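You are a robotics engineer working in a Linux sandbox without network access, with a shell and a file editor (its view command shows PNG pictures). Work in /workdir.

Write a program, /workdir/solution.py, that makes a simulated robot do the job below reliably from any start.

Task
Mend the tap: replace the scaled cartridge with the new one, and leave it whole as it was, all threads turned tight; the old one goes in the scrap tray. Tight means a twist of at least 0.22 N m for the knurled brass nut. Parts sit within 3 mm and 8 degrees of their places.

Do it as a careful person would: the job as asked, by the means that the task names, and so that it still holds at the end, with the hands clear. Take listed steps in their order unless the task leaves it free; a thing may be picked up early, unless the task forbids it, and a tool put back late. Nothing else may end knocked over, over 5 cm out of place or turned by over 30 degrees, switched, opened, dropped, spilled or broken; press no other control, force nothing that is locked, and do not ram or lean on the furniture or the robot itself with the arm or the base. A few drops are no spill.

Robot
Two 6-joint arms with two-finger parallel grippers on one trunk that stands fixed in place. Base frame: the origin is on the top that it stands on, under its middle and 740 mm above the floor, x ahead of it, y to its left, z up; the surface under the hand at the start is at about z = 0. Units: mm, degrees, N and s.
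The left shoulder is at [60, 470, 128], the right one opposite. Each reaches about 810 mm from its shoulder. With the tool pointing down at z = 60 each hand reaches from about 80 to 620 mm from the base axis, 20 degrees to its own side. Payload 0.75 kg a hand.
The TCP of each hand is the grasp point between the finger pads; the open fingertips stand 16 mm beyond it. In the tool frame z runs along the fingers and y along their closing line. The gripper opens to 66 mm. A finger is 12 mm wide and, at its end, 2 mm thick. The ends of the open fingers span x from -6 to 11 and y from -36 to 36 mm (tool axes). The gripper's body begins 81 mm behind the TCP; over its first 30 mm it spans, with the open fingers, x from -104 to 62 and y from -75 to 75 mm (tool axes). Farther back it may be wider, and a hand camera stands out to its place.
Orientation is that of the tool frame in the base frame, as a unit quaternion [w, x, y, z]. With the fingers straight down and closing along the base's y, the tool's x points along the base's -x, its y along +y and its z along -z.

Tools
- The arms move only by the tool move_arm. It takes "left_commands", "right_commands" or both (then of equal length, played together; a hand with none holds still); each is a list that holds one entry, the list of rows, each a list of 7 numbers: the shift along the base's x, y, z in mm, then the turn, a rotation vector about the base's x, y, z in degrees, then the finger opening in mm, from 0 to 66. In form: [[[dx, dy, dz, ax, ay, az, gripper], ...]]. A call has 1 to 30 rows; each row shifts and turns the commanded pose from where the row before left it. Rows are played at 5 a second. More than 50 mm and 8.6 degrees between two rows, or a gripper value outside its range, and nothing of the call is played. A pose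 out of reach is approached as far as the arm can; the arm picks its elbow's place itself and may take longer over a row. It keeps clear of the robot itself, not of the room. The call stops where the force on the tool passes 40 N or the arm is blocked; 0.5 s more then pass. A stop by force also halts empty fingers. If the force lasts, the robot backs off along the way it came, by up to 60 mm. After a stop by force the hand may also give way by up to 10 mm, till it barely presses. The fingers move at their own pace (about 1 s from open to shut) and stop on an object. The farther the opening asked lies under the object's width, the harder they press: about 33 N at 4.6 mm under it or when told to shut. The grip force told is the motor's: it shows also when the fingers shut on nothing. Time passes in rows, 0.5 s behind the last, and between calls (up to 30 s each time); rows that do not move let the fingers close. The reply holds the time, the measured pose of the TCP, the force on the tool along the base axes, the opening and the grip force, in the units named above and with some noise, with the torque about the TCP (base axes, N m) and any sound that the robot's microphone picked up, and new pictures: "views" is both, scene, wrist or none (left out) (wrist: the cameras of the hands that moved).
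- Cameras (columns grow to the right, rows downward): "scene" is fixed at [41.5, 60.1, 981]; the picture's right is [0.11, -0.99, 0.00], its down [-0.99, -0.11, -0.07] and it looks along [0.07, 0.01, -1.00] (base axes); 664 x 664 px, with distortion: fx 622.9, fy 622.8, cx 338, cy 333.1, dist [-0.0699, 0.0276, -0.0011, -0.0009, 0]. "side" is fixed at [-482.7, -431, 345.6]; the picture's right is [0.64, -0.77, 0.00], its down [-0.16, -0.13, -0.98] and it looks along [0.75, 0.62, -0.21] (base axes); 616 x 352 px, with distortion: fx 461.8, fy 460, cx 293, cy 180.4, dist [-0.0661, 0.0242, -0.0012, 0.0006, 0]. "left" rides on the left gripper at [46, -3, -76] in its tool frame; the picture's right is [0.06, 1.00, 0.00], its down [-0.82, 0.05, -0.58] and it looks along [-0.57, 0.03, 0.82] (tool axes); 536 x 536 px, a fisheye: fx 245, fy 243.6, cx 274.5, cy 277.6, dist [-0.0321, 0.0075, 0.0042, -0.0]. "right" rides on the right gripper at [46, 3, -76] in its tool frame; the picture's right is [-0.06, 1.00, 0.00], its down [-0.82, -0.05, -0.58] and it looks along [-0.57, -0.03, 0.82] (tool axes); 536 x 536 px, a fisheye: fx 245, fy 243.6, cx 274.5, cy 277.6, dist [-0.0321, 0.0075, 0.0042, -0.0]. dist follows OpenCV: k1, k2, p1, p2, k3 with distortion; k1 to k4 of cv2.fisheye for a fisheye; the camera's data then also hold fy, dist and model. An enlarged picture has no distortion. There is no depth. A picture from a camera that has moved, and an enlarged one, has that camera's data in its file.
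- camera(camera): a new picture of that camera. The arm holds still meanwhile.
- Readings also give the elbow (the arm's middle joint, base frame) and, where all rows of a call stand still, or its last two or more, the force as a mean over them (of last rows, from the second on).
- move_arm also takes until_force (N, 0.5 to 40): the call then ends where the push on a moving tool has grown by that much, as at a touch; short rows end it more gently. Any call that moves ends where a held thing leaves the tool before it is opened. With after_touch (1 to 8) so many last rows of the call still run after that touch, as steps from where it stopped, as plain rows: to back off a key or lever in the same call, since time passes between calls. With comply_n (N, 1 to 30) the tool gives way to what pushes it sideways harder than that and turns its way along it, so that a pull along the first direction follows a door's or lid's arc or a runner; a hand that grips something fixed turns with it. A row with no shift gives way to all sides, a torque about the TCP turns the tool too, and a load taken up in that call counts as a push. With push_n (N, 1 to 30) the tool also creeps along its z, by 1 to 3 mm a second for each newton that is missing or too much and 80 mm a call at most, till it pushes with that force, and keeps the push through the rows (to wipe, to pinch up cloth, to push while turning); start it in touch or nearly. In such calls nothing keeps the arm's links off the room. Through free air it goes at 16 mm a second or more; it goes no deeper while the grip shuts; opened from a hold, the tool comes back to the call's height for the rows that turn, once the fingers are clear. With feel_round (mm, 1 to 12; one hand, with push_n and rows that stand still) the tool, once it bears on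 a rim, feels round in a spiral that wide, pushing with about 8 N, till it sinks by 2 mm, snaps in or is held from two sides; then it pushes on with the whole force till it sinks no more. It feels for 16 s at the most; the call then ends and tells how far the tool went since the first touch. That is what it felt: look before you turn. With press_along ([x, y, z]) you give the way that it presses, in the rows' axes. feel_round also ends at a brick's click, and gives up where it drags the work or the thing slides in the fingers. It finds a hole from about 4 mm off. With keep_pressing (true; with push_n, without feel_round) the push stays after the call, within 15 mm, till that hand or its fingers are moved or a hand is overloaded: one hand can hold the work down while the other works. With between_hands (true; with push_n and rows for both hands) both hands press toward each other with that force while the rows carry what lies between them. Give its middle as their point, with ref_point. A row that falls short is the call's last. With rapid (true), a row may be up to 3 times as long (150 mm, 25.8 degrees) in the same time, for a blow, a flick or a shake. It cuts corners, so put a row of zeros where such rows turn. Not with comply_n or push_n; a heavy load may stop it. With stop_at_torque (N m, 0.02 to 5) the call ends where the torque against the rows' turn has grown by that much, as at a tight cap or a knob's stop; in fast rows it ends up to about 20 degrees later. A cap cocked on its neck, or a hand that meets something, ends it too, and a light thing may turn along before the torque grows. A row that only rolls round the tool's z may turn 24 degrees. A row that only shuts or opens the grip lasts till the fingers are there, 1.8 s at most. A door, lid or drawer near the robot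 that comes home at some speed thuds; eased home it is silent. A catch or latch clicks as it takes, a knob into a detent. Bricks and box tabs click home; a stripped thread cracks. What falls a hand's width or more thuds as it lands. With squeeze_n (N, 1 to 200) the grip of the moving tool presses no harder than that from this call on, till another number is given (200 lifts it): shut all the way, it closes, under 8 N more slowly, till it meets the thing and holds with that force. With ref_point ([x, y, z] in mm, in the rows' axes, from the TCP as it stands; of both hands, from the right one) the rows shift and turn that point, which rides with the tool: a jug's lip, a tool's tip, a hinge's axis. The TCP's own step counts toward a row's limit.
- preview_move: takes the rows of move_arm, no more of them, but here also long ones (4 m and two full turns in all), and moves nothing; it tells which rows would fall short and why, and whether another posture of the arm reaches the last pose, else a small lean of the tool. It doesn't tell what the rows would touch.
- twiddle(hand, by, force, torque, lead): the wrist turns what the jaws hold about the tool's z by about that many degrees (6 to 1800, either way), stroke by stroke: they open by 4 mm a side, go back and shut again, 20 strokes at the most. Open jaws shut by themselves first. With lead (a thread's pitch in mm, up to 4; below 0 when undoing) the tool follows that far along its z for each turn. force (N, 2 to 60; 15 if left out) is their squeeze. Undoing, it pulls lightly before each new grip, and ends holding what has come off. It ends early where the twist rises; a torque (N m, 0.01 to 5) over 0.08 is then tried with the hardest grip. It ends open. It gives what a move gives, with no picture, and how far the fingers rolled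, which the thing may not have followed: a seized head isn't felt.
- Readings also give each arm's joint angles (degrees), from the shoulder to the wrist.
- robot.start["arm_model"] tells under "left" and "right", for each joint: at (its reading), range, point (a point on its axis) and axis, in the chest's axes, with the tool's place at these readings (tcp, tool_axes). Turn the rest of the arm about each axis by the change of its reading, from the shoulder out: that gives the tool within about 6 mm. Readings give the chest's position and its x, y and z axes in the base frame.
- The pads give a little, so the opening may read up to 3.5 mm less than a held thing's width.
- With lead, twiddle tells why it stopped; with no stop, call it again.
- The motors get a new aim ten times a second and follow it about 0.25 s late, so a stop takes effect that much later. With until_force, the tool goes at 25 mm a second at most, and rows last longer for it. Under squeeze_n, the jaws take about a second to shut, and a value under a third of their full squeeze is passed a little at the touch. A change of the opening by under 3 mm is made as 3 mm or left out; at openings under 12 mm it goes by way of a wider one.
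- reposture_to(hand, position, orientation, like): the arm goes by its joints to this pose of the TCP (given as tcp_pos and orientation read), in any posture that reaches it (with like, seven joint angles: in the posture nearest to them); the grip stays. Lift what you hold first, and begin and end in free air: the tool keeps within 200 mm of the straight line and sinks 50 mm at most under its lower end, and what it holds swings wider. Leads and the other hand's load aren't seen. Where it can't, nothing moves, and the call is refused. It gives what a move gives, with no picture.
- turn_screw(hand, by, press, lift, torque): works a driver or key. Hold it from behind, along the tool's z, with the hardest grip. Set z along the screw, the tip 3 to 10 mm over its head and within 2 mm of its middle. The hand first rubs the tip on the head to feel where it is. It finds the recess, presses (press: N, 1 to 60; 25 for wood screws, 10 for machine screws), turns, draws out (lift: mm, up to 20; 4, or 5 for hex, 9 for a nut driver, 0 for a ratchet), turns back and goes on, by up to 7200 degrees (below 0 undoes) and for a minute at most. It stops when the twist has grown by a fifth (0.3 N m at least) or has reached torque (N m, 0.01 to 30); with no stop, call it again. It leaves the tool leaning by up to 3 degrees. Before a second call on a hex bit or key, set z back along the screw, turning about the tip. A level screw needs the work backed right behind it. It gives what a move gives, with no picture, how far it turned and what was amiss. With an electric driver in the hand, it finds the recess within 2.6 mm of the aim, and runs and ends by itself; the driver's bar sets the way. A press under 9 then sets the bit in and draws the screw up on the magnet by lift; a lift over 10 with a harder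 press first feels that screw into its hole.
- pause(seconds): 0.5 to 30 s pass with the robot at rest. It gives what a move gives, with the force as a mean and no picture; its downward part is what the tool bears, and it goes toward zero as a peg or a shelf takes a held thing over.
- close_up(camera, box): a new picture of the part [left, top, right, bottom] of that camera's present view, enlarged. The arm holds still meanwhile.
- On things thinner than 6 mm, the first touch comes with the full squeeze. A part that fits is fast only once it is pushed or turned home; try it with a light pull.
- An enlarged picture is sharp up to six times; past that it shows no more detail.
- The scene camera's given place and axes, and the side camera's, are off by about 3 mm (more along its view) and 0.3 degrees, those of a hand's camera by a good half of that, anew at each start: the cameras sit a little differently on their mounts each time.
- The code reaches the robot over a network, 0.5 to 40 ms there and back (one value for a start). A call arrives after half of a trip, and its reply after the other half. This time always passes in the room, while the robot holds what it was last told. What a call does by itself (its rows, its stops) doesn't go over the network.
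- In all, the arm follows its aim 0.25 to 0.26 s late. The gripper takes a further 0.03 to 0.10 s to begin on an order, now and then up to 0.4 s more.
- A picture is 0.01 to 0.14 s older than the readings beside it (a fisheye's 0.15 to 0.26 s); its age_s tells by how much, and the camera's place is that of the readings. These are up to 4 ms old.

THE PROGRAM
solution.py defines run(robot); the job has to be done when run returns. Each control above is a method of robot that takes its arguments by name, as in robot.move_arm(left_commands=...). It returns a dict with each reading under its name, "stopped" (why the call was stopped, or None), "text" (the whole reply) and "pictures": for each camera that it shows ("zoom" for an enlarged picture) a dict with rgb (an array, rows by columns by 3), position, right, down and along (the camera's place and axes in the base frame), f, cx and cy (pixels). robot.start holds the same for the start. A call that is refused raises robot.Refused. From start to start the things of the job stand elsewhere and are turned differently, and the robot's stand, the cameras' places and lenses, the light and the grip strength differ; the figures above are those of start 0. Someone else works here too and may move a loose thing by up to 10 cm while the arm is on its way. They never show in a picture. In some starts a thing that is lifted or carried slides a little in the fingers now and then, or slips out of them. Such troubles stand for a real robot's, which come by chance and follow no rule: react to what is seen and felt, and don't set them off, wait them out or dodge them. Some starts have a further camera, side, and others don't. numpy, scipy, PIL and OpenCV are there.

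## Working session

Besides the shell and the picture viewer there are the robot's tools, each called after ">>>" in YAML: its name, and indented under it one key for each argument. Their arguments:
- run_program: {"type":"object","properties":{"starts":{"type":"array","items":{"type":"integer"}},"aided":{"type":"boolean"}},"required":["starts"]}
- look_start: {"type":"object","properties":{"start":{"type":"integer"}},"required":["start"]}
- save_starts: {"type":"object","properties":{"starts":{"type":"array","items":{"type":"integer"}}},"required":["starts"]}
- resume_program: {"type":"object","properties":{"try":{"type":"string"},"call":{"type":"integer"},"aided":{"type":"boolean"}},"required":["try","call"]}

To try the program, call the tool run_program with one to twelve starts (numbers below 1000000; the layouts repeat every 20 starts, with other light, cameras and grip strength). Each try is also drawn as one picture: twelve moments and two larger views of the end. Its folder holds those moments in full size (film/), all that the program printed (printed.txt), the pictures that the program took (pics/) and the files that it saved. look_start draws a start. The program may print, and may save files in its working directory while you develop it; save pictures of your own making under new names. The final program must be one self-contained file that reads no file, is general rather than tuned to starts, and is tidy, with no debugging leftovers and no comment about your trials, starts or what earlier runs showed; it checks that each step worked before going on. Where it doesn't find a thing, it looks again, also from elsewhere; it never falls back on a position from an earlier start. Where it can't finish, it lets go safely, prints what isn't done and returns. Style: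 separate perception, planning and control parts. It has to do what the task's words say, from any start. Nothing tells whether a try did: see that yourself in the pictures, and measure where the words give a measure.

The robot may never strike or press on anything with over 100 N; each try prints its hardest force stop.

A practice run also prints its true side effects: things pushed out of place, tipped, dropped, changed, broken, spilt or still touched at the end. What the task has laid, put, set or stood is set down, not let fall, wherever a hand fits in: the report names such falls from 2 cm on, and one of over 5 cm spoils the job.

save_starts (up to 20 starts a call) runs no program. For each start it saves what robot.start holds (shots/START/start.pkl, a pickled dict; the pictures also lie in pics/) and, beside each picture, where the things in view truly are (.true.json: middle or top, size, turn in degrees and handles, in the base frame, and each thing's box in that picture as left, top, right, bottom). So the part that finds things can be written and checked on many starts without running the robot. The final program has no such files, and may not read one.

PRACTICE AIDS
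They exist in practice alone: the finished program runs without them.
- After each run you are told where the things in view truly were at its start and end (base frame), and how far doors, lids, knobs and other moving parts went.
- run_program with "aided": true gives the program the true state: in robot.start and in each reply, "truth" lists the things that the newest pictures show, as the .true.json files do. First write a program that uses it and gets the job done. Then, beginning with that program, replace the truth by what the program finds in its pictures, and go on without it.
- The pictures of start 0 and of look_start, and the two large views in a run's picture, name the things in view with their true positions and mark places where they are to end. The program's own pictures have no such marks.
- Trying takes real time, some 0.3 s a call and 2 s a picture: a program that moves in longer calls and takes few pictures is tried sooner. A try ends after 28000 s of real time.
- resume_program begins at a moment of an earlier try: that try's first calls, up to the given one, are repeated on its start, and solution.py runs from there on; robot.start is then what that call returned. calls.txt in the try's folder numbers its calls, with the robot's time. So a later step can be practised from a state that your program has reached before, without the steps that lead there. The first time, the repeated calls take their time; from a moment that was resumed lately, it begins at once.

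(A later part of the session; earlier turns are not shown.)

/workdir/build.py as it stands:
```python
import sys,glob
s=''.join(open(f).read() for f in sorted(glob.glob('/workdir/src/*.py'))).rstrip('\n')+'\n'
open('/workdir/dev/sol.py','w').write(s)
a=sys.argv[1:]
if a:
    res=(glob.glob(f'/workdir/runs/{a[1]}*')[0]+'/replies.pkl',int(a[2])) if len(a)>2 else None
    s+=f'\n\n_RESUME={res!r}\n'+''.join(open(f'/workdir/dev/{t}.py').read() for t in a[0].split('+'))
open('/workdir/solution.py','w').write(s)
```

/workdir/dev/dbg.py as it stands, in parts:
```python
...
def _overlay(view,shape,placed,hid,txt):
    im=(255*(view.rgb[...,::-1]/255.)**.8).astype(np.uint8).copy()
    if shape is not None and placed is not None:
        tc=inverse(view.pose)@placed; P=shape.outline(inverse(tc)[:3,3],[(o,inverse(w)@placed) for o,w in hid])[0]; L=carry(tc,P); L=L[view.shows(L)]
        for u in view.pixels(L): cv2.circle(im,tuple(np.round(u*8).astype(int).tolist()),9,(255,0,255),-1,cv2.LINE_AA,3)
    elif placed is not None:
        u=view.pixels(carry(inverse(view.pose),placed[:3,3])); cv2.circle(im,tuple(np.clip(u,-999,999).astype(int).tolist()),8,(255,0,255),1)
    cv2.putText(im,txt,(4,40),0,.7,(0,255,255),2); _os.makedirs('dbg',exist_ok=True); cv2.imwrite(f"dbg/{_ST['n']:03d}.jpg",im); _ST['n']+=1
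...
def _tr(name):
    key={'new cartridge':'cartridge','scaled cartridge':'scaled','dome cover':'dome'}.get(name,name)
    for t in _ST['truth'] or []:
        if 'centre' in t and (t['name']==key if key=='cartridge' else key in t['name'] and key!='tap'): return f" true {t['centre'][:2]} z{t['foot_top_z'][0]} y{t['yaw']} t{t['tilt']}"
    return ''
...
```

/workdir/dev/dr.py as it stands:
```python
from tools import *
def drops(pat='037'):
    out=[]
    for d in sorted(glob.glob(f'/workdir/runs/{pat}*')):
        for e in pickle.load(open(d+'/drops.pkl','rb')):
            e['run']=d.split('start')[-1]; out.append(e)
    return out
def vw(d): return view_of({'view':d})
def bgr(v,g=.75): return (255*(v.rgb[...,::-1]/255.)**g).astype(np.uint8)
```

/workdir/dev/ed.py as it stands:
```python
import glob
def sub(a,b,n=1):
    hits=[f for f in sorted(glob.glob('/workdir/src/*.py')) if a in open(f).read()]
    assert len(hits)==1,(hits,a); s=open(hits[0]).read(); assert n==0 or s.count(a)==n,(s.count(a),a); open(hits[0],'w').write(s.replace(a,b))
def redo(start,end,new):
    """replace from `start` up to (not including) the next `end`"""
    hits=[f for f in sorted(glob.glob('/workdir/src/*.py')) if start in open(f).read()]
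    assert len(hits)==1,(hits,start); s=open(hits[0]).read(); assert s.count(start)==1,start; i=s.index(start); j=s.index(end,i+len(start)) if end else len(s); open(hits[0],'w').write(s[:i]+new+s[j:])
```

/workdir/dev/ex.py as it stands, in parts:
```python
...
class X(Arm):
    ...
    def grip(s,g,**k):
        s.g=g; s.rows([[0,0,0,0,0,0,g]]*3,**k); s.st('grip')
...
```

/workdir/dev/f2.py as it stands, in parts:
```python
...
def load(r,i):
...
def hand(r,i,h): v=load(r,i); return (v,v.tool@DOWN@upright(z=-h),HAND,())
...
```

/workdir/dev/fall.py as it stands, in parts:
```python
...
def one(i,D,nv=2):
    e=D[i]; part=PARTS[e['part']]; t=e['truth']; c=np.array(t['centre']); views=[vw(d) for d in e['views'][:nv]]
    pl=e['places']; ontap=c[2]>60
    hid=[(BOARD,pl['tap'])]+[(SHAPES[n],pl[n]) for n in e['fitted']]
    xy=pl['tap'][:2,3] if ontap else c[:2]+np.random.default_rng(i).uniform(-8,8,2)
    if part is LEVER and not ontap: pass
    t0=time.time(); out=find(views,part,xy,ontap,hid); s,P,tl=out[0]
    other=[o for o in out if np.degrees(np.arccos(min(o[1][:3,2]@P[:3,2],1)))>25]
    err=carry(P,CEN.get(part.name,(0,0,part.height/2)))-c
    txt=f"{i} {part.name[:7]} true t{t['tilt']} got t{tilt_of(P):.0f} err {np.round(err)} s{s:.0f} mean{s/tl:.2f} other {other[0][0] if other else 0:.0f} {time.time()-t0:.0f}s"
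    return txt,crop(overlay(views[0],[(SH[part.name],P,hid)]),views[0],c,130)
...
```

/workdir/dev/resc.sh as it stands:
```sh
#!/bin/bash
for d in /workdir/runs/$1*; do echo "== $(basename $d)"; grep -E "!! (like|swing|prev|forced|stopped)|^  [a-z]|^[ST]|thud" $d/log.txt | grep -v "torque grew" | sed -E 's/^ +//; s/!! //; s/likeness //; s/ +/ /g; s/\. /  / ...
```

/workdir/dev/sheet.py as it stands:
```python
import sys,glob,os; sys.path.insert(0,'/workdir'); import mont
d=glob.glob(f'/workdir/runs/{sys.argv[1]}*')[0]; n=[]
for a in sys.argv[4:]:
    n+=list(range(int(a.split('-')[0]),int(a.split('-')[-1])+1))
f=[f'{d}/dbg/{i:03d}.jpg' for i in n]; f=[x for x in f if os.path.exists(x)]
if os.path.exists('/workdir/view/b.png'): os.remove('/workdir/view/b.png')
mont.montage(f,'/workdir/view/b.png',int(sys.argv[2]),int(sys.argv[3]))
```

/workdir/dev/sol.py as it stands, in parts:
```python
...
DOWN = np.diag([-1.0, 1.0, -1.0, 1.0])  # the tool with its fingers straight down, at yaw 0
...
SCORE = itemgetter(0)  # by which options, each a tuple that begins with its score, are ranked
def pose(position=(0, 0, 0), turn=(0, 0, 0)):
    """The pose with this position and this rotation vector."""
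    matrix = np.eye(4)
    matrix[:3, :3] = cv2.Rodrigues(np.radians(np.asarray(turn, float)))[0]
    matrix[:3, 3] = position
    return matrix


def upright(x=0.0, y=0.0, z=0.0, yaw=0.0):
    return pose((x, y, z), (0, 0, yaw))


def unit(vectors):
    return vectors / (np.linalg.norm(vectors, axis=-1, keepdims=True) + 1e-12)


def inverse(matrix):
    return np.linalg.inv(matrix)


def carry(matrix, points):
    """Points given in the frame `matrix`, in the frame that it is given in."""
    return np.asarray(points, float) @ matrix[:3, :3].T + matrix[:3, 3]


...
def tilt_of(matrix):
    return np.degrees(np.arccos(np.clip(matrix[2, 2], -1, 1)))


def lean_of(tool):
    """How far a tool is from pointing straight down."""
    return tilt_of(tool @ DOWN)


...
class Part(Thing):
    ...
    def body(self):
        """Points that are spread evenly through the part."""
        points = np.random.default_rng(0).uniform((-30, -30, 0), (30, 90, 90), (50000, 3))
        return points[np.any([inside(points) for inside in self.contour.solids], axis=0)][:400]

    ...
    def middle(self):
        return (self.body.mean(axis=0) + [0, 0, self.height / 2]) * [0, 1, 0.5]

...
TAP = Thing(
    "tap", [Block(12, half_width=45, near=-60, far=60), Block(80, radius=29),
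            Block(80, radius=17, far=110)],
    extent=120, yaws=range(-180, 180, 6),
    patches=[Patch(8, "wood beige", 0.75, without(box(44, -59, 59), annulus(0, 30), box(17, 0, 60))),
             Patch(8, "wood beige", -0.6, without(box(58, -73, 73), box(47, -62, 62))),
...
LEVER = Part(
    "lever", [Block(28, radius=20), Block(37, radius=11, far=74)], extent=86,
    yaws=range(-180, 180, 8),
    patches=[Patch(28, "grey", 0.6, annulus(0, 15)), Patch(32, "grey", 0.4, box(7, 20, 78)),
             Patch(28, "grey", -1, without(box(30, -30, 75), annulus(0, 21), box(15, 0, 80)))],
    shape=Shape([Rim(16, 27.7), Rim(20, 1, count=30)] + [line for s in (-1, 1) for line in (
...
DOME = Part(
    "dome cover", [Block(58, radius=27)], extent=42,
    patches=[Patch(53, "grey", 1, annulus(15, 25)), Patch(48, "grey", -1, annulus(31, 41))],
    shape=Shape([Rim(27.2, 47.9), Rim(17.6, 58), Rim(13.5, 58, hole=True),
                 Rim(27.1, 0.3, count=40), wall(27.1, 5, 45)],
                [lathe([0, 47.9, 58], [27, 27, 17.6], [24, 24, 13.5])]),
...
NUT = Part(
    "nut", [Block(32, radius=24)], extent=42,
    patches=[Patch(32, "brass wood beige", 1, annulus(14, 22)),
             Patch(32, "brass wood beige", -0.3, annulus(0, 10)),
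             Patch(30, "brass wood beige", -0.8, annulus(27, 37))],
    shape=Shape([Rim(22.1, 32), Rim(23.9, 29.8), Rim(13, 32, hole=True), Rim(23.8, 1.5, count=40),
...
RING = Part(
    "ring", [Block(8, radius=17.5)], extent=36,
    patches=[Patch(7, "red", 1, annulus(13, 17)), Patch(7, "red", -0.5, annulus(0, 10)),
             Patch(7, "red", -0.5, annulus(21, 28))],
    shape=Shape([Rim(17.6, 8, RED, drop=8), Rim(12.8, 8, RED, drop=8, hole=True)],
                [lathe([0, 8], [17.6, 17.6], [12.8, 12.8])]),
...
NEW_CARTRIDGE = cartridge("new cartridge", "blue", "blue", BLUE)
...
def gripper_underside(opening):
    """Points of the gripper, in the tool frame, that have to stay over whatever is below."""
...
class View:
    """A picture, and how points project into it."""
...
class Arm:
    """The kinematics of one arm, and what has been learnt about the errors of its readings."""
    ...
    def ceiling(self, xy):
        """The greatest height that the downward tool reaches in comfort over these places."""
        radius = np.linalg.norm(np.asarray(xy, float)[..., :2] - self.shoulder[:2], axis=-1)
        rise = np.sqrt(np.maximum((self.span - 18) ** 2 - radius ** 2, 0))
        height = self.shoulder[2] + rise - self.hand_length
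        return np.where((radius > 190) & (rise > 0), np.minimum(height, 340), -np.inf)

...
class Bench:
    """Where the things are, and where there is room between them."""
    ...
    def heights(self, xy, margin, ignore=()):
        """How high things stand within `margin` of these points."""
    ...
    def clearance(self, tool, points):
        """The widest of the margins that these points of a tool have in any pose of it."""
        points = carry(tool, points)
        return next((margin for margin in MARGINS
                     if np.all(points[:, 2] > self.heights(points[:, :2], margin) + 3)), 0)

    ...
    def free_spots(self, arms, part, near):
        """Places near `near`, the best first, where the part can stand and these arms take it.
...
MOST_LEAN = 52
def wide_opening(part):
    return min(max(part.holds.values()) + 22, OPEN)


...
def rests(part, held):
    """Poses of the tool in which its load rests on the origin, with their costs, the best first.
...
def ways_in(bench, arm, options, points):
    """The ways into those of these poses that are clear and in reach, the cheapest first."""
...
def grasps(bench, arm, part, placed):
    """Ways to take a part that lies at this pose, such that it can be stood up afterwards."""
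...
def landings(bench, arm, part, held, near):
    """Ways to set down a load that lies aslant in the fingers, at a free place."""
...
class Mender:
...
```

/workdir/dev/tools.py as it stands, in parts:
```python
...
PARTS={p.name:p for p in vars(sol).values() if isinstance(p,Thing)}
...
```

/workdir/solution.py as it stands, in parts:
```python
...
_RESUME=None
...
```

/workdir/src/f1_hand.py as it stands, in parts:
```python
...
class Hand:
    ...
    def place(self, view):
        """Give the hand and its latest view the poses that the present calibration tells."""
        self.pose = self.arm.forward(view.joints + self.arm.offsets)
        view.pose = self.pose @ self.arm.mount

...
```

>>> run_program:
  starts: [40,41,43,44,46,47,52,55]
  aided: true

```text
start 40: the program ran to its end; ended at 910 s after 450 calls; force stops 0; side effects: none; picture: runs/042_start40/film.png
truly, at the start (base frame, mm): cartridge middle [201.0, -24.0, 43.0], turned 81.0 degrees; chrome dome cover middle [121.0, 50.0, 87.0], turned -180.0 degrees; chrome tap lever middle [121.0, 82.0, 135.0], turned -180.0 degrees; scrap tray top [183.0, -117.0, 4.0], turned -2.0 degrees; tap leaflet middle [416.0, 16.0, 133.0], turned -100.0 degrees; scrap tray middle [183.0, -117.0, 15.0], turned -2.0 degrees
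truly, at the end (base frame, mm): cartridge middle [121.0, 49.0, 91.0], turned 177.0 degrees; chrome dome cover middle [121.0, 50.0, 87.0], turned -103.0 degrees; chrome tap lever middle [120.0, 82.0, 135.0], turned -179.0 degrees; scaled cartridge middle [179.0, -119.0, 47.0], turned 160.0 degrees; scrap tray top [183.0, -117.0, 4.0], turned -2.0 degrees
  the left arm stopped: forced: the held thing left the tool
  the left arm stopped: forced: the held thing left the tool
  the left arm stopped: forced: the held thing left the tool
The tap is mended.

start 41: the program ran to its end; ended at 866 s after 458 calls; force stops 0; side effects: none; picture: runs/042_start41/film.png
truly, at the start (base frame, mm): cartridge middle [251.0, -23.0, 43.0], turned 18.0 degrees; chrome dome cover middle [121.0, 0.0, 87.0], turned -180.0 degrees; chrome tap lever middle [121.0, 32.0, 135.0], turned -180.0 degrees; scrap tray top [68.0, -247.0, 4.0], turned -55.0 degrees; tap leaflet middle [428.0, 90.0, 133.0], turned -96.0 degrees; scrap tray middle [68.0, -247.0, 15.0], turned -55.0 degrees
truly, at the end (base frame, mm): cartridge middle [121.0, -1.0, 91.0], turned -179.0 degrees; chrome dome cover middle [121.0, 0.0, 87.0], turned -85.0 degrees; chrome tap lever middle [121.0, 32.0, 135.0], turned -180.0 degrees; scaled cartridge middle [65.0, -248.0, 47.0], turned 179.0 degrees; scrap tray top [68.0, -247.0, 4.0], turned -55.0 degrees; scrap tray middle [68.0, -247.0, 15.0], turned -55.0 degrees
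  the left arm stopped: forced: the held thing left the tool
  the left arm stopped: forced: the held thing left the tool
  the ring does not stand where it was
  the left arm stopped: forced: the held thing left the tool
The tap is mended.

start 43: the program ran to its end; ended at 4138 s after 1418 calls; force stops 0; side effects: none; picture: runs/042_start43/film.png
truly, at the start (base frame, mm): cartridge middle [189.0, -22.0, 43.0], turned 65.0 degrees; chrome dome cover middle [221.0, 100.0, 87.0], turned -180.0 degrees; chrome tap lever middle [221.0, 132.0, 135.0], turned -180.0 degrees; scrap tray top [258.0, -172.0, 4.0], turned -111.0 degrees; scrap tray middle [258.0, -172.0, 15.0], turned -111.0 degrees; tap leaflet middle [522.0, 313.0, 133.0], turned -108.0 degrees
truly, at the end (base frame, mm): cartridge middle [221.0, 99.0, 91.0], turned 179.0 degrees; chrome dome cover middle [221.0, 100.0, 87.0], turned 178.0 degrees; chrome tap lever middle [221.0, 132.0, 135.0], turned -180.0 degrees; scaled cartridge middle [258.0, -178.0, 47.0], turned 149.0 degrees; scrap tray top [258.0, -172.0, 4.0], turned -111.0 degrees; tap leaflet middle [522.0, 313.0, 133.0], turned -108.0 degrees; scrap tray middle [258.0, -172.0, 15.0], turned -111.0 degrees
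  the left arm stopped: forced: the held thing left the tool
  the left arm stopped: the arm would meet the robot's body
  the lever does not come to stand
  the lever does not come to stand
  the lever does not come to stand
  the lever does not come to stand
  the lever does not come to stand
  the lever is not between the fingers as it should be
  the left arm stopped: forced: the held thing left the tool
  the left arm stopped: forced: the held thing left the tool
  the lever stood awkwardly and has been moved
The tap is mended.

start 44: the program ran to its end; ended at 852 s after 476 calls; force stops 0; side effects: none; picture: runs/042_start44/film.png
truly, at the start (base frame, mm): cartridge middle [280.0, -47.0, 43.0], turned -145.0 degrees; chrome dome cover middle [221.0, 50.0, 87.0], turned -180.0 degrees; chrome tap lever middle [221.0, 82.0, 135.0], turned -180.0 degrees; scrap tray top [211.0, -273.0, 4.0], turned -92.0 degrees; tap leaflet middle [439.0, 258.0, 133.0], turned -83.0 degrees; scrap tray middle [211.0, -273.0, 15.0], turned -92.0 degrees
truly, at the end (base frame, mm): cartridge middle [221.0, 48.0, 91.0], turned 179.0 degrees; chrome dome cover middle [221.0, 50.0, 87.0], turned 179.0 degrees; chrome tap lever middle [221.0, 82.0, 135.0], turned 179.0 degrees; scaled cartridge middle [209.0, -272.0, 47.0], turned 142.0 degrees; scrap tray top [211.0, -273.0, 4.0], turned -92.0 degrees; tap leaflet middle [439.0, 258.0, 133.0], turned -83.0 degrees; scrap tray middle [211.0, -273.0, 15.0], turned -92.0 degrees
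  the left arm stopped: forced: the held thing left the tool
  the left arm stopped: forced: the held thing left the tool
  the left arm stopped: forced: the held thing left the tool
The tap is mended.

start 46: the program ran to its end; ended at 1736 s after 691 calls; force stops 0; side effects: none; picture: runs/042_start46/film.png
truly, at the start (base frame, mm): cartridge middle [158.0, -1.0, 43.0], turned -128.0 degrees; chrome dome cover middle [121.0, 100.0, 87.0], turned -180.0 degrees; chrome tap lever middle [121.0, 132.0, 135.0], turned 180.0 degrees; scrap tray top [123.0, -162.0, 4.0], turned -89.0 degrees; tap leaflet middle [460.0, 332.0, 133.0], turned -69.0 degrees
truly, at the end (base frame, mm): cartridge middle [121.0, 99.0, 91.0], turned -180.0 degrees; knurled brass nut middle [121.0, 100.0, 88.0], turned 7.0 degrees; chrome dome cover middle [121.0, 100.0, 87.0], turned -178.0 degrees; chrome tap lever middle [121.0, 132.0, 135.0], turned 180.0 degrees; scaled cartridge middle [122.0, -158.0, 47.0], turned -98.0 degrees; scrap tray top [123.0, -162.0, 4.0], turned -89.0 degrees; tap leaflet middle [460.0, 332.0, 133.0], turned -69.0 degrees
  the left arm stopped: forced: the held thing left the tool
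  no hand can get at the lever
  no hand can get at the lever
  the left arm stopped: forced: the held thing left the tool
  the left arm stopped: forced: the held thing left the tool
  the left arm stopped: stopped in row 6 (left hand): the held thing left the tool; the commanded pose is now the measured one
The tap is mended.

start 47: the program ran to its end; ended at 783 s after 432 calls; force stops 0; side effects: none; picture: runs/042_start47/film.png
truly, at the start (base frame, mm): cartridge middle [194.0, -145.0, 43.0], turned 36.0 degrees; chrome dome cover middle [221.0, 0.0, 87.0], turned -180.0 degrees; chrome tap lever middle [221.0, 32.0, 135.0], turned 180.0 degrees; scrap tray top [224.0, -308.0, 4.0], turned -108.0 degrees; tap leaflet middle [441.0, 103.0, 133.0], turned -108.0 degrees; scrap tray middle [224.0, -308.0, 15.0], turned -108.0 degrees
truly, at the end (base frame, mm): cartridge middle [221.0, -1.0, 91.0], turned 179.0 degrees; chrome dome cover middle [221.0, 0.0, 87.0], turned 177.0 degrees; chrome tap lever middle [220.0, 32.0, 135.0], turned -179.0 degrees; scaled cartridge middle [223.0, -308.0, 47.0], turned 131.0 degrees; scrap tray top [224.0, -308.0, 4.0], turned -108.0 degrees; scrap tray middle [224.0, -308.0, 15.0], turned -108.0 degrees
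  the right arm stopped: forced: the held thing left the tool
  the left arm stopped: forced: the held thing left the tool
  the left arm stopped: forced: the held thing left the tool
The tap is mended.

start 52: the program ran to its end; ended at 723 s after 425 calls; force stops 0; side effects: none; picture: runs/042_start52/film.png
truly, at the start (base frame, mm): cartridge middle [285.0, 149.0, 43.0], turned -146.0 degrees; chrome dome cover middle [171.0, 100.0, 87.0], turned -180.0 degrees; chrome tap lever middle [171.0, 132.0, 135.0], turned 180.0 degrees; scrap tray top [112.0, -143.0, 4.0], turned -68.0 degrees; tap leaflet middle [468.0, 133.0, 133.0], turned -95.0 degrees
truly, at the end (base frame, mm): cartridge middle [171.0, 99.0, 91.0], turned 179.0 degrees; chrome dome cover middle [171.0, 100.0, 87.0], turned -170.0 degrees; chrome tap lever middle [170.0, 132.0, 135.0], turned -178.0 degrees; scaled cartridge middle [113.0, -145.0, 47.0], turned 170.0 degrees; scrap tray top [112.0, -143.0, 4.0], turned -68.0 degrees
  the left arm stopped: forced: the held thing left the tool
  the left arm stopped: forced: the held thing left the tool
  the left arm stopped: forced: the held thing left the tool
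The tap is mended.

start 55: the program ran to its end; ended at 1979 s after 818 calls; force stops 0; side effects: none; picture: runs/042_start55/film.png
truly, at the start (base frame, mm): cartridge middle [106.0, -45.0, 43.0], turned 159.0 degrees; chrome dome cover middle [221.0, 50.0, 87.0], turned -180.0 degrees; chrome tap lever middle [221.0, 82.0, 135.0], turned -180.0 degrees; scrap tray top [276.0, -107.0, 4.0], turned -93.0 degrees; scrap tray middle [276.0, -107.0, 15.0], turned -93.0 degrees; tap leaflet middle [463.0, 79.0, 133.0], turned -89.0 degrees
truly, at the end (base frame, mm): cartridge middle [221.0, 49.0, 91.0], turned 178.0 degrees; knurled brass nut middle [221.0, 50.0, 88.0], turned 72.0 degrees; chrome dome cover middle [221.0, 50.0, 87.0], turned -73.0 degrees; chrome tap lever middle [221.0, 82.0, 135.0], turned -180.0 degrees; scaled cartridge middle [275.0, -108.0, 47.0], turned 149.0 degrees; scrap tray top [276.0, -107.0, 4.0], turned -93.0 degrees
  the left arm stopped: forced: the held thing left the tool
  the lever does not come to stand
  the nut is not between the fingers as it should be
  the left arm stopped: forced: the held thing left the tool
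  the left arm stopped: forced: the held thing left the tool
  the lever stood awkwardly and has been moved
The tap is mended.
```

```bash
cd /workdir; dev/resc.sh 042_start43 | cut -c1-135 | sed 's/ mid/ m/; s/lever at \[[^]]*\]//' | awk 'NR<=42'; dev/resc.sh 042_start55 | cut -c1-135 | sed 's/ mid/ m/; s/lever at \[[^]]*\]//'| head -44
```

```text
== 042_start43
c25 forced drop of lever: the held thing left the tool
the left arm stopped: forced: the held thing left the tool
#14 t62  s0.11 m[57.7 27.8 18.1] t166 true [54.0, 4.0] z-10.0 y161.0 t174
c39 t93 swing_in left [68.6 36.9 34.1] y179 lean43
the left arm stopped: the arm would meet the robot's body
#16 t127  s0.11 m[58.8 25.2 13.7] t172 true [54.0, 4.0] z-10.0 y161.0 t174
c59 t164 swing_in left [72.7 33.9 27.9] y175 lean45
c73 t193 swing_in left [ 93.5 216.1 39.3] y140 lean46 left94
#18 t234  s0.08 m[106.5 195.8 11.2] t92 true [96.0, 177.0] z-11.0 y36.0 t88
#19 t274  s0.05 m[475.2 464  16.2] t96 true [96.0, 177.0] z-11.0 y36.0 t88
c98 t312 swing_in left [103.8 208.6 21  ] y-41 lean4
c108 t332 swing_in left [ 86.2 208.4 20.6] y-0 lean52 left38
#21 t369  s0.17 m[138  193  12.] t172 true [140.0, 170.0] z-10.0 y178.0 t174
c127 t408 swing_in left [136.5 202.3 25.1] y-165 lean35
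c139 t435 swing_in left [ 86.4 191.9 22.1] y-0 lean39 left101
#23 t470  s0.09 m[100  208  20.1] t88 true [105.0, 232.0] z-11.0 y104.0 t88
#24 t509  s0.05 m[473  457.2 17.4] t92 true [105.0, 232.0] z-11.0 y104.0 t88
c161 t538 swing_in left [ 96.5 198.6 30  ] y1 lean10
c171 t557 swing_in left [ 88.7 191.9 24.6] y-0 lean52 left28
#26 t594  s0.16 m[144.2 198.5 12.3] t177 true [150.0, 223.0] z-10.0 y-8.0 t174
c190 t628 swing_in left [140.6 190  26.3] y173 lean32
c203 t658 swing_in left [ 86.1 208.4 21.2] y-0 lean52 left98
the lever does not come to stand
#28 t700  s0.11 m[102.8 198  15.9] t86 true [106.0, 176.0] z-11.0 y73.0 t88
c226 t726 swing_in left [ 97.9 206.8 24.5] y-3 lean4
c237 t746 swing_in left [ 89.9 208.4 25.4] y-0 lean52 left38
#30 t784  s0.10 m[114.5 194.5 16.7] t86 true [117.0, 172.0] z-11.0 y72.0 t88
c256 t809 swing_in left [109.9 203.9 24.8] y-6 lean6
c269 t834 swing_in left [ 89.9 208.4 25.4] y-0 lean52 left38
#32 t870  s0.07 m[119.5 191  16.9] t87 true [129.0, 171.0] z-11.0 y91.0 t88
#33 t909  s0.06 m[474  458.8 10.4] t93 true [129.0, 171.0] z-11.0 y91.0 t88
#34 t940  s-0.03 m[233.9 109.9 131.8] t52 true [129.0, 171.0] z-11.0 y91.0 t88
c298 t978 swing_in left [112.5 198  20.5] y14 lean4
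c310 t1000 swing_in left [ 93.9 208.4 22.3] y-0 lean52 left38
#36 t1037  s0.15 m[126.8 198  11.8] t168 true [135.0, 175.0] z-10.0 y-170.0 t174
c329 t1075 swing_in left [124.9 206.1 25.5] y-149 lean28
c341 t1101 swing_in left [ 86.4 191.9 22.1] y-0 lean39 left101
#38 t1137  s0.17 m[110.8 209.8 12  ] t171 true [118.0, 233.0] z-10.0 y-13.0 t174
c361 t1177 swing_in left [105.5 200.7 25  ] y169 lean36
c374 t1207 swing_in left [ 86.1 208.4 21.2] y-0 lean52 left98
the lever does not come to stand
== 042_start55
c25 forced drop of lever: the held thing left the tool
the left arm stopped: forced: the held thing left the tool
#14 t63  s0.13 m[312.5 121.5 14.3] t165 true [292.0, 118.0] z-12.0 y112.0 t168
c38 t97 swing_in left [319.9 125.1 31.6] y36 lean16
c53 t125 swing_in left [105.4 158.3 25.8] y80 lean46 left104
#16 t161  s0.15 m[ 87  115  9.7] t171 true [83.0, 96.0] z-10.0 y163.0 t174
c73 t192 swing_in left [ 89  124.5 23  ] y180 lean23
c85 t220 swing_in left [ 94.5 155.4 20.9] y-100 lean52 left98
#18 t259  s0.15 m[ 97.2 117.8 11.8] t173 true [121.0, 114.0] z-10.0 y-106.0 t174
c105 t294 swing_in left [ 88.4 123.2 24.5] y74 lean42
c119 t322 swing_in left [ 86.9 148.4 22.2] y-0 lean39 left101
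#20 t359  s0.10 m[ 97  138  11.2] t88 true [102.0, 118.0] z-11.0 y78.0 t88
#21 t398  s-0.03 m[235.8 53.8 128.5] t46 true [102.0, 118.0] z-11.0 y78.0 t88
c143 t435 swing_in left [ 91.6 146.2 20.1] y2 lean2
c156 t459 swing_in left [ 89.9 148.4 25.4] y-0 lean52 left38
#23 t497  s0.13 m[145  131.8 12.3] t172 true [146.0, 111.0] z-10.0 y175.0 t174
c176 t537 swing_in left [144  141.1 25.4] y178 lean43
c189 t564 swing_in left [ 87.1 131.6 22.4] y-0 lean32 left98
the lever does not come to stand
#25 t603  s0.07 m[ 95  144.2 17.1] t95 true [101.0, 169.0] z-11.0 y102.0 t88
#26 t641  s-0.03 m[233  54.5 126.8] t60 true [101.0, 169.0] z-11.0 y102.0 t88
#28 t685  s0.06 m[-128.5 174.9 1.6] t88 true [101.0, 169.0] z-11.0 y102.0 t88
c222 t716 swing_in left [ 87.2 136.7 26.3] y174 lean25
c237 t750 swing_in left [ 93.7 152.5 20.6] y80 lean39 left31
#30 t789  s0.10 m[103  142.2 18.8] t8 true [117.0, 123.0] z0.0 y26.0 t0
the nut is not between the fingers as it should be
c443 forced drop of new cartridge: the held thing left the tool
the left arm stopped: forced: the held thing left the tool
#87 t1134 new cartridge at [296  -92  20.] s-0.12 m[ 276  -104.2 37.4] t174 true [107.0, -42.0] z0.0 y158.0 t0
#88 t1164 new cartridge at [218.8 46  100  ] s-0.09 m[231  67.3 59.7] t77 true [107.0, -42.0] z0.0 y158.0 t0
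#89 t1195 new cartridge at [145.6 -12.2 20  ] s0.03 m[113.6 -32.7 14.5] t149 true [107.0, -42.0] z0.0 y158.0 t0
#91 t1223 new cartridge at [105.8 -47.6 20  ] s0.16 m[104.8 -46.1 39.3] t1 true [107.0, -42.0] z0.0 y158.0 t0
c633 forced drop of dome cover: the held thing left the tool
the left arm stopped: forced: the held thing left the tool
#146 t1527 dome cover at [160  156  20.] s0.09 m[149.2 152  29.1] t180 true [151.0, 156.0] z0.0 y77.0 t180
#147 t1557 dome cover at [218.8 46  100  ] s-0.02 m[218  48.8 66.6] t3 true [151.0, 156.0] z0.0 y77.0 t180
c650 t1588 swing_in left [146.8 152.3 40.7] y-173 lean40
c664 t1617 swing_in left [208.6 259.3 30.2] y-0 lean46 left94
#149 t1652 dome cover at [228  260  20.] s0.10 m[220  254  26.4] t94 true [220.0, 259.0] z-8.0 y-90.0 t90
c683 t1678 swing_in left [214.3 254.8 29.9] y-0 lean44
c696 t1704 swing_in left [216.5 260.7 25.9] y-0 lean46 left5
#151 t1738 dome cover at [224  260  20.] s0.20 m[218.5 260  31.1] t0 true [219.0, 264.0] z0.0 y-60.0 t0
c751 t1827 swing_in left [101.2 149.8 20  ] y-107 lean0
```

```bash
cd /workdir; cat > dev/peek.py <<'E'

# peek at the truth while a rescued part is handled (practice only)
def _peek(hand,label):
    if _RESUME and _ST['calls']<=_RESUME[1]: return
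    rep=hand.robot.r.camera(camera=hand.side); _ST['truth']=rep.get('truth')
    v=View(rep['pictures'][hand.side]); v.pose=hand.pose@hand.arm.mount
    part=hand.load
    print(f"    !! peek {label} #{_ST['n']} tool{hand.pose[:3,3]} lean{lean_of(hand.pose):.0f} o{hand.opening} think t{tilt_of(hand.load_pose) if part else -1:.0f}{_tr(_ST.get('part','lever'))}")
    _overlay(v,part and part.contour,part and hand.load_pose,(),label)
def _pw(cls,name):
    f=getattr(cls,name)
    def g(self,*a,**k):
        caller=_sys._getframe(1).f_code.co_name
        if caller=='land' and name=='touch_down': _peek(self,'over')
        r=f(self,*a,**k)
        if caller in('land',): _peek(self,name)
        return r
    setattr(cls,name,g)
for _n in('touch_down','press'): _pw(Hand,_n)
_land=Mender.land
def _l(self,hand):
    _ST['part']=hand.load.name; _peek(hand,'lifted'); _land(self,hand); _peek(hand,'released')
    _ST['lands']=_ST.get('lands',0)+(_ST['calls']>(_RESUME[1] if _RESUME else 0))
    if _ST['lands']>=_LANDS: raise SystemError('enough')
Mender.land=_l
_LANDS=3
E
grep -n "" runs/042_start43/calls.txt | sed -n '98,110p' | cut -c1-120; python build.py dbg+drop+ex22+peek 042_start43 97
```

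```text
98:98 312.1 s move_arm
99:99 312.1 s close_up
100:100 314.0 s move_arm
101:101 315.1 s move_arm
102:102 317.1 s move_arm
103:103 318.4 s move_arm
104:104 319.8 s move_arm
105:105 323.5 s move_arm
106:106 329.5 s move_arm
107:107 329.5 s preview_move
108:108 332.1 s move_arm
109:109 334.8 s move_arm
110:110 336.9 s move_arm
```

>>> resume_program:
  try: "042_start43"
  call: 97
  aided: true

```text
start 43: the program ran to its end; ended at 1193 s after 439 calls; force stops 0; side effects: none; picture: runs/043_start43/film.png
truly, at the start (base frame, mm): cartridge middle [189.0, -22.0, 43.0], turned 65.0 degrees; chrome dome cover middle [221.0, 100.0, 87.0], turned -180.0 degrees; chrome tap lever middle [221.0, 132.0, 135.0], turned -180.0 degrees; scrap tray top [258.0, -172.0, 4.0], turned -111.0 degrees; scrap tray middle [258.0, -172.0, 15.0], turned -111.0 degrees; tap leaflet middle [522.0, 313.0, 133.0], turned -108.0 degrees
truly, at the end (base frame, mm): cartridge middle [221.0, 99.0, 91.0], turned 179.0 degrees; chrome dome cover middle [221.0, 100.0, 87.0], turned 105.0 degrees; chrome tap lever middle [221.0, 132.0, 135.0], turned 180.0 degrees; scaled cartridge middle [257.0, -179.0, 47.0], turned 149.0 degrees; scrap tray top [258.0, -172.0, 4.0], turned -111.0 degrees; tap leaflet middle [522.0, 313.0, 133.0], turned -108.0 degrees; scrap tray middle [258.0, -172.0, 15.0], turned -111.0 degrees
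  the left arm stopped: forced: the held thing left the tool
  the left arm stopped: the arm would meet the robot's body
  the left arm stopped: forced: the held thing left the tool
  the left arm stopped: forced: the held thing left the tool
  the dome cover does not stand where it was
The tap is mended.
```

```bash
cd /workdir; grep -E "!! (peek|swing|like)" runs/043_start43/log.txt | sed -E 's/^ +//; s/!! //; s/ +/ /g' | sed -n '5,22p' | cut -c1-150; python dev/sheet.py 043_start43 4 380 21-28
```

```text
c73 t193 swing_in left [ 93.5 216.1 39.3] y140 lean46 left94
#18 t234 likeness lever at [112. 204. 20.] s0.08 mid[106.5 195.8 11.2] t92 true [96.0, 177.0] z-11.0 y36.0 t88
#19 t274 likeness lever at [432. 492. 20.] s0.05 mid[475.2 464. 16.2] t96 true [96.0, 177.0] z-11.0 y36.0 t88
c98 t342 swing_in left [103.8 208.6 21. ] y-41 lean4
peek lifted #21 tool[105. 211.3 123.2] lean4 o36.5 think t92 true [97.0, 180.0] z89.0 y35.0 t88
c108 t363 swing_in left [ 86.2 208.4 20.6] y-0 lean52 left38
peek over #22 tool[ 85.8 208.1 35.8] lean52 o36.5 think t38 true [101.0, 178.0] z14.0 y4.0 t33
peek touch_down #23 tool[ 85.9 207.3 18.2] lean53 o36.5 think t37 true [102.0, 177.0] z-4.0 y4.0 t33
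peek press #24 tool[ 85.9 207.3 18.1] lean53 o36.5 think t37 true [102.0, 177.0] z-4.0 y4.0 t33
peek press #25 tool[ 86. 207.2 18.3] lean53 o36.5 think t37 true [102.0, 177.0] z-4.0 y4.0 t33
peek released #26 tool[ 86.7 208.2 18.6] lean53 o56.3 think t-1 true [113.0, 181.0] z0.0 y41.0 t0
#27 t400 likeness lever at [104. 200. 20.] s0.13 mid[ 96.8 200.5 17.5] t2 true [118.0, 185.0] z0.0 y48.0 t0
#83 t735 likeness new cartridge at [ 276. -152. 20.] s-0.10 mid[ 254.2 -179.2 49.3] t176 true [188.0, -18.0] z0.0 y68.0 t0
#84 t765 likeness new cartridge at [218.9 100.9 100. ] s-0.10 mid[212.9 101.9 67.4] t3 true [188.0, -18.0] z0.0 y68.0 t0
#85 t787 likeness new cartridge at [194.7 4.2 20. ] s0.15 mid[187.7 -17.8 35.7] t1 true [188.0, -18.0] z0.0 y68.0 t0
#111 t1060 likeness dome cover at [308. 200. 20.] s0.21 mid[301.8 200.8 28.6] t0 true [305.0, 198.0] z0.0 y-151.0 t0
```

View /workdir/view/b.png

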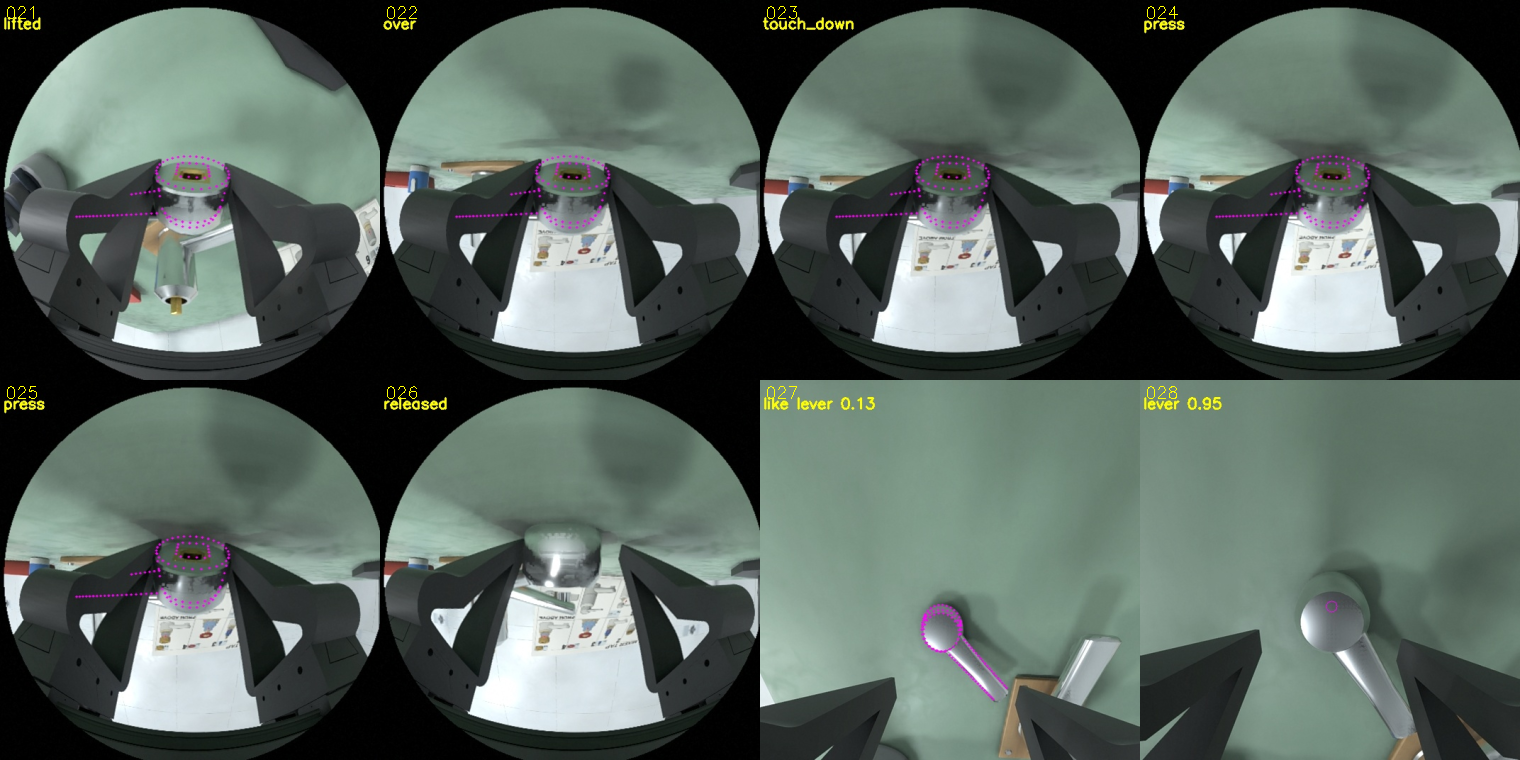

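```bash
cd /workdir/dev; cat plan1.py | head -40; python - <<'E'
from tools import *
for p in (LEVER,DOME,NUT,RING,NEW_CARTRIDGE): print(p.name,p.middle,p.body.mean(0),p.radius)
E
```

```text
from dr import *
import time
D=drops(); st=pickle.load(open('/workdir/shots/0/start.pkl','rb')); arms=[Arm(st,s) for s in('left','right')]
print(arms[0].ranges.tolist(),arms[0].hand_length,arms[0].span)
rng=np.random.default_rng(0)
def rest(part,tilt,yaw,xy):
    P=upright(*xy,0,yaw)@pose(turn=(0,tilt,0))
    if part is LEVER and tilt==180: P=P@pose(turn=(-6,0,0))
    P[2,3]=-carry(P,part.body)[:,2].min()+1; return P
for i,e in enumerate(D):
    part=PARTS[e['part']]; b=Bench(); c=np.array(e['truth']['centre']); t=e['truth']['tilt']
    for n,p in e['places'].items():
        if n!='junk': b.places[PARTS[n]]=p
    b.scene=vw(e['scene0']); b.fitted={PARTS[n] for n in e['fitted']}
    if c[2]>60: P=upright(*c,rng.uniform(0,360))@pose(turn=(0,t,0))@pose((0,0,-part.height/2))
    else: P=rest(part,180 if t>150 else 90 if t>60 else 0,rng.uniform(0,360),c[:2])
    t0=time.time(); out=f"{i} {part.name[:5]} {c.round()} t{t}"
    for arm in sorted(arms,key=lambda a:-a.ceiling(c)):
        w=next(grasps(b,arm,part,P),None)
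        if w is None: out+=' NOGRASP'; continue
        held=inverse(w[-1])@P; t1=time.time(); l=next(landings(b,arm,part,held,b.places[TAP][:2,3]),None)
        out+=f" lean{lean_of(w[-1]):.0f} z{w[-1][2,3]:.0f} tcp{inverse(held)[:3,3].round()} "+('NOLAND' if l is None else f"land{l[-1][:3,3].round()} lean{lean_of(l[-1]):.0f} left{tilt_of(l[-1]@held):.0f}")+f" {t1-t0:.1f}s {time.time()-t1:.1f}s"; break
    print(out,flush=True)
lever [ 0.    8.4  16.83] [ 0.41  8.4  15.16] 20
dome cover [-0.   -0.68 30.56] [-0.34 -0.68 32.11] 27
nut [-0.   -1.89 16.19] [-1.05 -1.89 16.37] 24
ring [ 0.   -0.78  4.  ] [ 0.32 -0.78  4.  ] 17.5
new cartridge [-0.   -0.31 34.7 ] [-0.08 -0.31 26.41] 18
```

```bash
cd /workdir/dev; cat > e.py <<'E'
from ed import *
redo('''def rests(part, held):''','''def ways_in''','''def rests(part, held):
    """Poses of the tool in which its load rests on the origin, with their costs, the best first.

    Let go, the load falls onto its foot if it is tilted by less than `tipping`, and else onto its
    side, from where it has to be taken once more.
    """
    tipping = np.degrees(np.arctan2(part.radius - abs(part.middle[1]), part.middle[2]))
    gripper, options = gripper_underside(wide_opening(part)), []
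    for lean in np.linspace(-MOST_LEAN, MOST_LEAN, 17):
        tool = pose(turn=(0, lean, 0)) @ DOWN
        load, own = carry(tool @ held, part.body)[:, 2], carry(tool, gripper)[:, 2]
        x, y, z = carry(tool @ held, part.middle)
        floor, tilt = min(load.min(), own.min()), tilt_of(tool @ held)
        awkward = (max(load.min() + 3 - own.min(), 0)
                   + max(z - floor - np.hypot(part.radius, part.middle[2]), 0))
        cost = np.interp(tilt, (0, 0.3 * tipping, 0.75 * tipping, tipping, 86, 180),
                         (0, 6, 40, 110, 110, 500))
        cost += (lean / 15) ** 2 + 0.3 * np.ptp(load) + 6 * awkward
        options.append((cost, pose((-x, -y, -floor)) @ tool))
    return sorted(options, key=SCORE)


''')
redo('''def landings(bench, arm, part, held, near):''','''    return ways_in(bench, arm, options, np.vstack''','''def landings(bench, arm, part, held, near):
    """Ways to set down a load that lies aslant in the fingers, at a free place.

    A place is better if the hand can lean there the opposite way too, for a further grip.
    """
    gripper, options = gripper_underside(wide_opening(part)), []
    spots = bench.free_spots([arm], part, near)[::4]
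    for cost, rest in rests(part, held)[:5]:
        for (rank, xy), yaw in product(enumerate(spots), range(0, 360, 20)):
            room, opposite = (bench.clearance(upright(*xy, 4, yaw + turn) @ rest, gripper)
                              for turn in (0, 180))
            if room:
                options.append((cost + 0.5 * rank - room - opposite, upright(*xy, 0, yaw) @ rest))
''')
E
python e.py; cd ..; python build.py dbg; cd dev; cat > plan2.py <<'E'
from dr import *
import time
from multiprocessing import Pool
D=drops(); st=pickle.load(open('/workdir/shots/0/start.pkl','rb')); arms=[Arm(st,s) for s in('left','right')]
def rest(part,tilt,yaw,xy):
    P=upright(*xy,0,yaw)@pose(turn=(0,tilt,0))
    if part is LEVER and tilt==180: P=P@pose(turn=(-6,0,0))
    P[2,3]=-carry(P,part.body)[:,2].min()+1; return P
def one(a):
    i,name,t=a; e=D[i]; rng=np.random.default_rng(i); part=PARTS[name]; b=Bench()
    for n,p in e['places'].items():
        if n!='junk' and n!=name: b.places[PARTS[n]]=p
    b.scene=vw(e['scene0']); b.fitted={PARTS[n] for n in e['fitted']}-{part}
    while 1:
        P=rest(part,t,rng.uniform(0,360),b.places[TAP][:2,3]+rng.normal(0,90,2))
        if b.heights(carry(P,part.body)[:,:2],8).max()==0: break
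    out=f"{i} {name[:4]} {P[:2,3].round()} t{t}"; t0=time.time()
    for k in range(4):
        for arm in sorted(arms,key=lambda a:-a.ceiling(P[:2,3])):
            w=next(grasps(b,arm,part,P),None)
            if w is not None: break
        else: return out+' NOGRASP'
        held=inverse(w[-1])@P; l=next(landings(b,arm,part,held,b.places[TAP][:2,3]),None)
        if l is None: return out+' NOLAND'
        P=l[-1]@held; left=tilt_of(P)
        out+=f" | g{lean_of(w[-1]):.0f} s{held[2,3]:.0f} l{lean_of(l[-1]):.0f} {l[-1][:2,3].round()} left{left:.0f}"
        if left<np.degrees(np.arctan2(part.radius-abs(part.middle[1]),part.middle[2]))*.85: break
        ax=np.cross([0,0,1],P[:3,2]); Q=pose(turn=unit(ax)*(88-left))@P; Q[:3,3]=P[:3,3]; Q[2,3]-=carry(Q,part.body)[:,2].min(); P=Q
    return out+f" {time.time()-t0:.0f}s"
A=[(i,'lever',180) for i in range(0,46,4)]+[(i,'lever',88) for i in range(1,46,6)]+[(i,'dome cover',180) for i in(2,22,42)]+[(i,'new cartridge',90) for i in(3,13,23,33)]+[(i,'nut',180) for i in(7,27)]
for r in Pool(2).map(one,A,1): print(r.replace('. ',' ').replace('.]',']').replace('  ',' '))
E
OMP_NUM_THREADS=1 OPENBLAS_NUM_THREADS=1 timeout 570 python plan2.py
```

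```text
0 leve [ 7 188] t180 | g40 s-1 l52 [290 307] left88 | g38 s19 l39 [210 210] left11 39s
4 leve [150 247] t180 | g50 s5 l46 [285 338] left84 | g18 s17 l52 [323 397] left18 25s
8 leve [151 -27] t180 | g35 s-1 l52 [ 90 -130] left88 | g40 s23 l52 [ 96 -122] left2 20s
12 leve [329 106] t180 | g44 s0 l46 [164 132] left85 | g38 s17 l39 [162 118] left11 21s
16 leve [325 141] t180 | g39 s4 l52 [171 176] left88 | g18 s17 l52 [170 171] left18 23s
20 leve [183 246] t180 | g52 s0 l46 [270 112] left84 | g18 s13 l52 [270 109] left18 31s
24 leve [303 -51] t180 | g52 s5 l46 [ 398 -221] left85 | g18 s13 l52 [ 443 -293] left18 40s
28 leve [166 90] t180 | g52 s0 l46 [174 208] left85 | g18 s13 l52 [122 153] left18 23s
32 leve [160 -66] t180 | g45 s0 l46 [ 67 -165] left85 | g31 s21 l52 [ 75 -161] left8 28s
36 leve [161 248] t180 | g40 s-1 l52 [134 155] left88 | g38 s19 l39 [146 127] left11 34s
40 leve [193 100] t180 | g49 s5 l46 [151 215] left85 | g18 s17 l52 [150 211] left18 36s
44 leve [344 148] t180 | g39 s-1 l52 [394 115] left88 | g28 s18 l46 [394 113] left14 33s
1 leve [202 92] t88 | g18 s17 l52 [269 287] left18 15s
7 leve [287 53] t88 | g18 s17 l46 [249 254] left24 11s
13 leve [334 59] t88 | g8 s11 l52 [163 108] left28 8s
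19 leve [185 -29] t88 | g38 s19 l39 [ 168 -108] left11 10s
25 leve [224 254] t88 | g28 s18 l46 [141 144] left14 14s
31 leve [ 97 -16] t88 | g31 s18 l46 [ 77 -173] left14 11s
37 leve [83 58] t88 | g18 s17 l46 [120 197] left24 11s
43 leve [ 90 183] t88 | g18 s11 l52 [394 112] left18 11s
2 dome [328 201] t180 | g50 s-20 l46 [ 41 204] left84 | g28 s28 l52 [327 420] left8 47s
22 dome [110 -21] t180 | g50 s-20 l46 [ 56 -142] left85 | g48 s33 l39 [102 -98] left1 24s
42 dome [176 163] t180 | g50 s-20 l46 [401 116] left85 | g28 s15 l52 [401 124] left8 30s
3 new [-64 135] t90 | g50 s29 l39 [ 39 198] left1 16s
13 new [388 30] t90 | g20 s33 l52 [161 106] left18 7s
23 new [273 171] t90 | g50 s29 l39 [ 82 202] left1 18s
33 new [ 77 189] t90 | g20 s20 l52 [ 76 213] left18 10s
7 nut [287 53] t180 | g40 s-7 l52 [280 316] left88 | g38 s14 l39 [279 321] left11 29s
27 nut [342 140] t180 | g30 s-9 l52 [118 143] left98 | g38 s14 l39 [124 119] left11 23s
```

```bash
cd /workdir; python dev/sheet.py 042_start43 4 330 18 19 32 33; cp view/b.png view/c.png; dev/resc.sh 042_start46 | cut -c1-135 | sed 's/ mid/ m/; s/lever at \[[^]]*\]//'| head -30; grep -B3 -A3 "the nut is not between" runs/042_start55/log.txt | cut -c1-170
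```

```text
== 042_start46
c24 t37.3 None / thud {}
c25 forced drop of lever: the held thing left the tool
the left arm stopped: forced: the held thing left the tool
#14 t60  s0.18 m[367.8 86.8 15  ] t173 true [392.0, 95.0] z-10.0 y-94.0 t174
c38 t97 swing_in left [358.4 86.4 28.5] y-80 lean26
c53 t124 swing_in left [274.2 108.1 20.9] y180 lean52 left98
#16 t162  s0.06 m[262.5 99.2 21.9] t88 true [259.0, 82.0] z-11.0 y-80.0 t88
#17 t195  s0.00 m[118.4 118.4 135.8] t29 true [259.0, 82.0] z-11.0 y-80.0 t88
#20 t246  s0.04 m[125.5 173.2 26.4] t94 true [259.0, 82.0] z-11.0 y-80.0 t88
#22 t282  s0.07 m[460.5 131.4 20.1] t52 true [259.0, 82.0] z-11.0 y-80.0 t88
c87 t282 swing_in left NONE
c94 t325 swing_in right NONE
no hand can get at the lever
#28 t347  s0.06 m[261.8 99.8 21.1] t87 true [259.0, 82.0] z-11.0 y-80.0 t88
#29 t382  s0.08 m[478.5 138.2 24.5] t24 true [259.0, 82.0] z-11.0 y-80.0 t88
#30 t420  s0.02 m[112.9 109.4 107.2] t51 true [259.0, 82.0] z-11.0 y-80.0 t88
c112 t420 swing_in left NONE
c112 t420 swing_in right NONE
no hand can get at the lever
#31 t470  s0.07 m[262.2 99.2 19.5] t88 true [259.0, 82.0] z-11.0 y-80.0 t88
#32 t500  s0.06 m[486.5 127.4 20.8] t23 true [259.0, 82.0] z-11.0 y-80.0 t88
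#33 t535  s-0.00 m[107.6 101.4 139.8] t26 true [259.0, 82.0] z-11.0 y-80.0 t88
c133 t570 swing_in left [270.9 106.7 27.9] y-4 lean18
c145 t593 swing_in left [271.2 108.4 20.6] y-0 lean39 left31
#35 t629  s0.16 m[225.8 97.2 14.3] t173 true [227.0, 79.0] z-10.0 y-180.0 t174
c164 t666 swing_in left [228  107.2 27.5] y1 lean32
c178 t695 swing_in left [273.9 91.6 21.2] y180 lean52 left98
#37 t732  s0.09 m[255.5 106  20  ] t92 true [253.0, 135.0] z-11.0 y-103.0 t88
#38 t761  s0.00 m[111.6 109.4 126.8] t63 true [253.0, 135.0] z-11.0 y-103.0 t88
    c324 settle x1 [218.   46.  102.8] y-160 o65.9 M0.09 miss [ 0.7  0.  -1.8  0.6 -0.1  0.3]
    c325 set_fingers[0.0] x1 [217.6  46.5 102.3] y-160 o46.7 M0.01 under [217.6  46.5  75.3]
    c326 roll[-70.0] x1 [218.6  59.2 101.4] y-91 o41.4 M-0.62 under [218.4  60.7  74.4]
  the nut is not between the fingers as it should be
    c327 set_fingers[0.0] x1 [218.6  59.2 101.4] y-91 o41.4 M-0.63 under [218.4  60.8  74.4]
    c329 touch_down x2 [218.5  59.2 101.4] y-91 o41.4 M-0.58 under [218.4  60.8  74.4]
    c331 set_fingers[61.4] x1 [219.9  46.3 106. ] y-90 o61.6 M-0.06 under [220.2  46.5  79. ]
```

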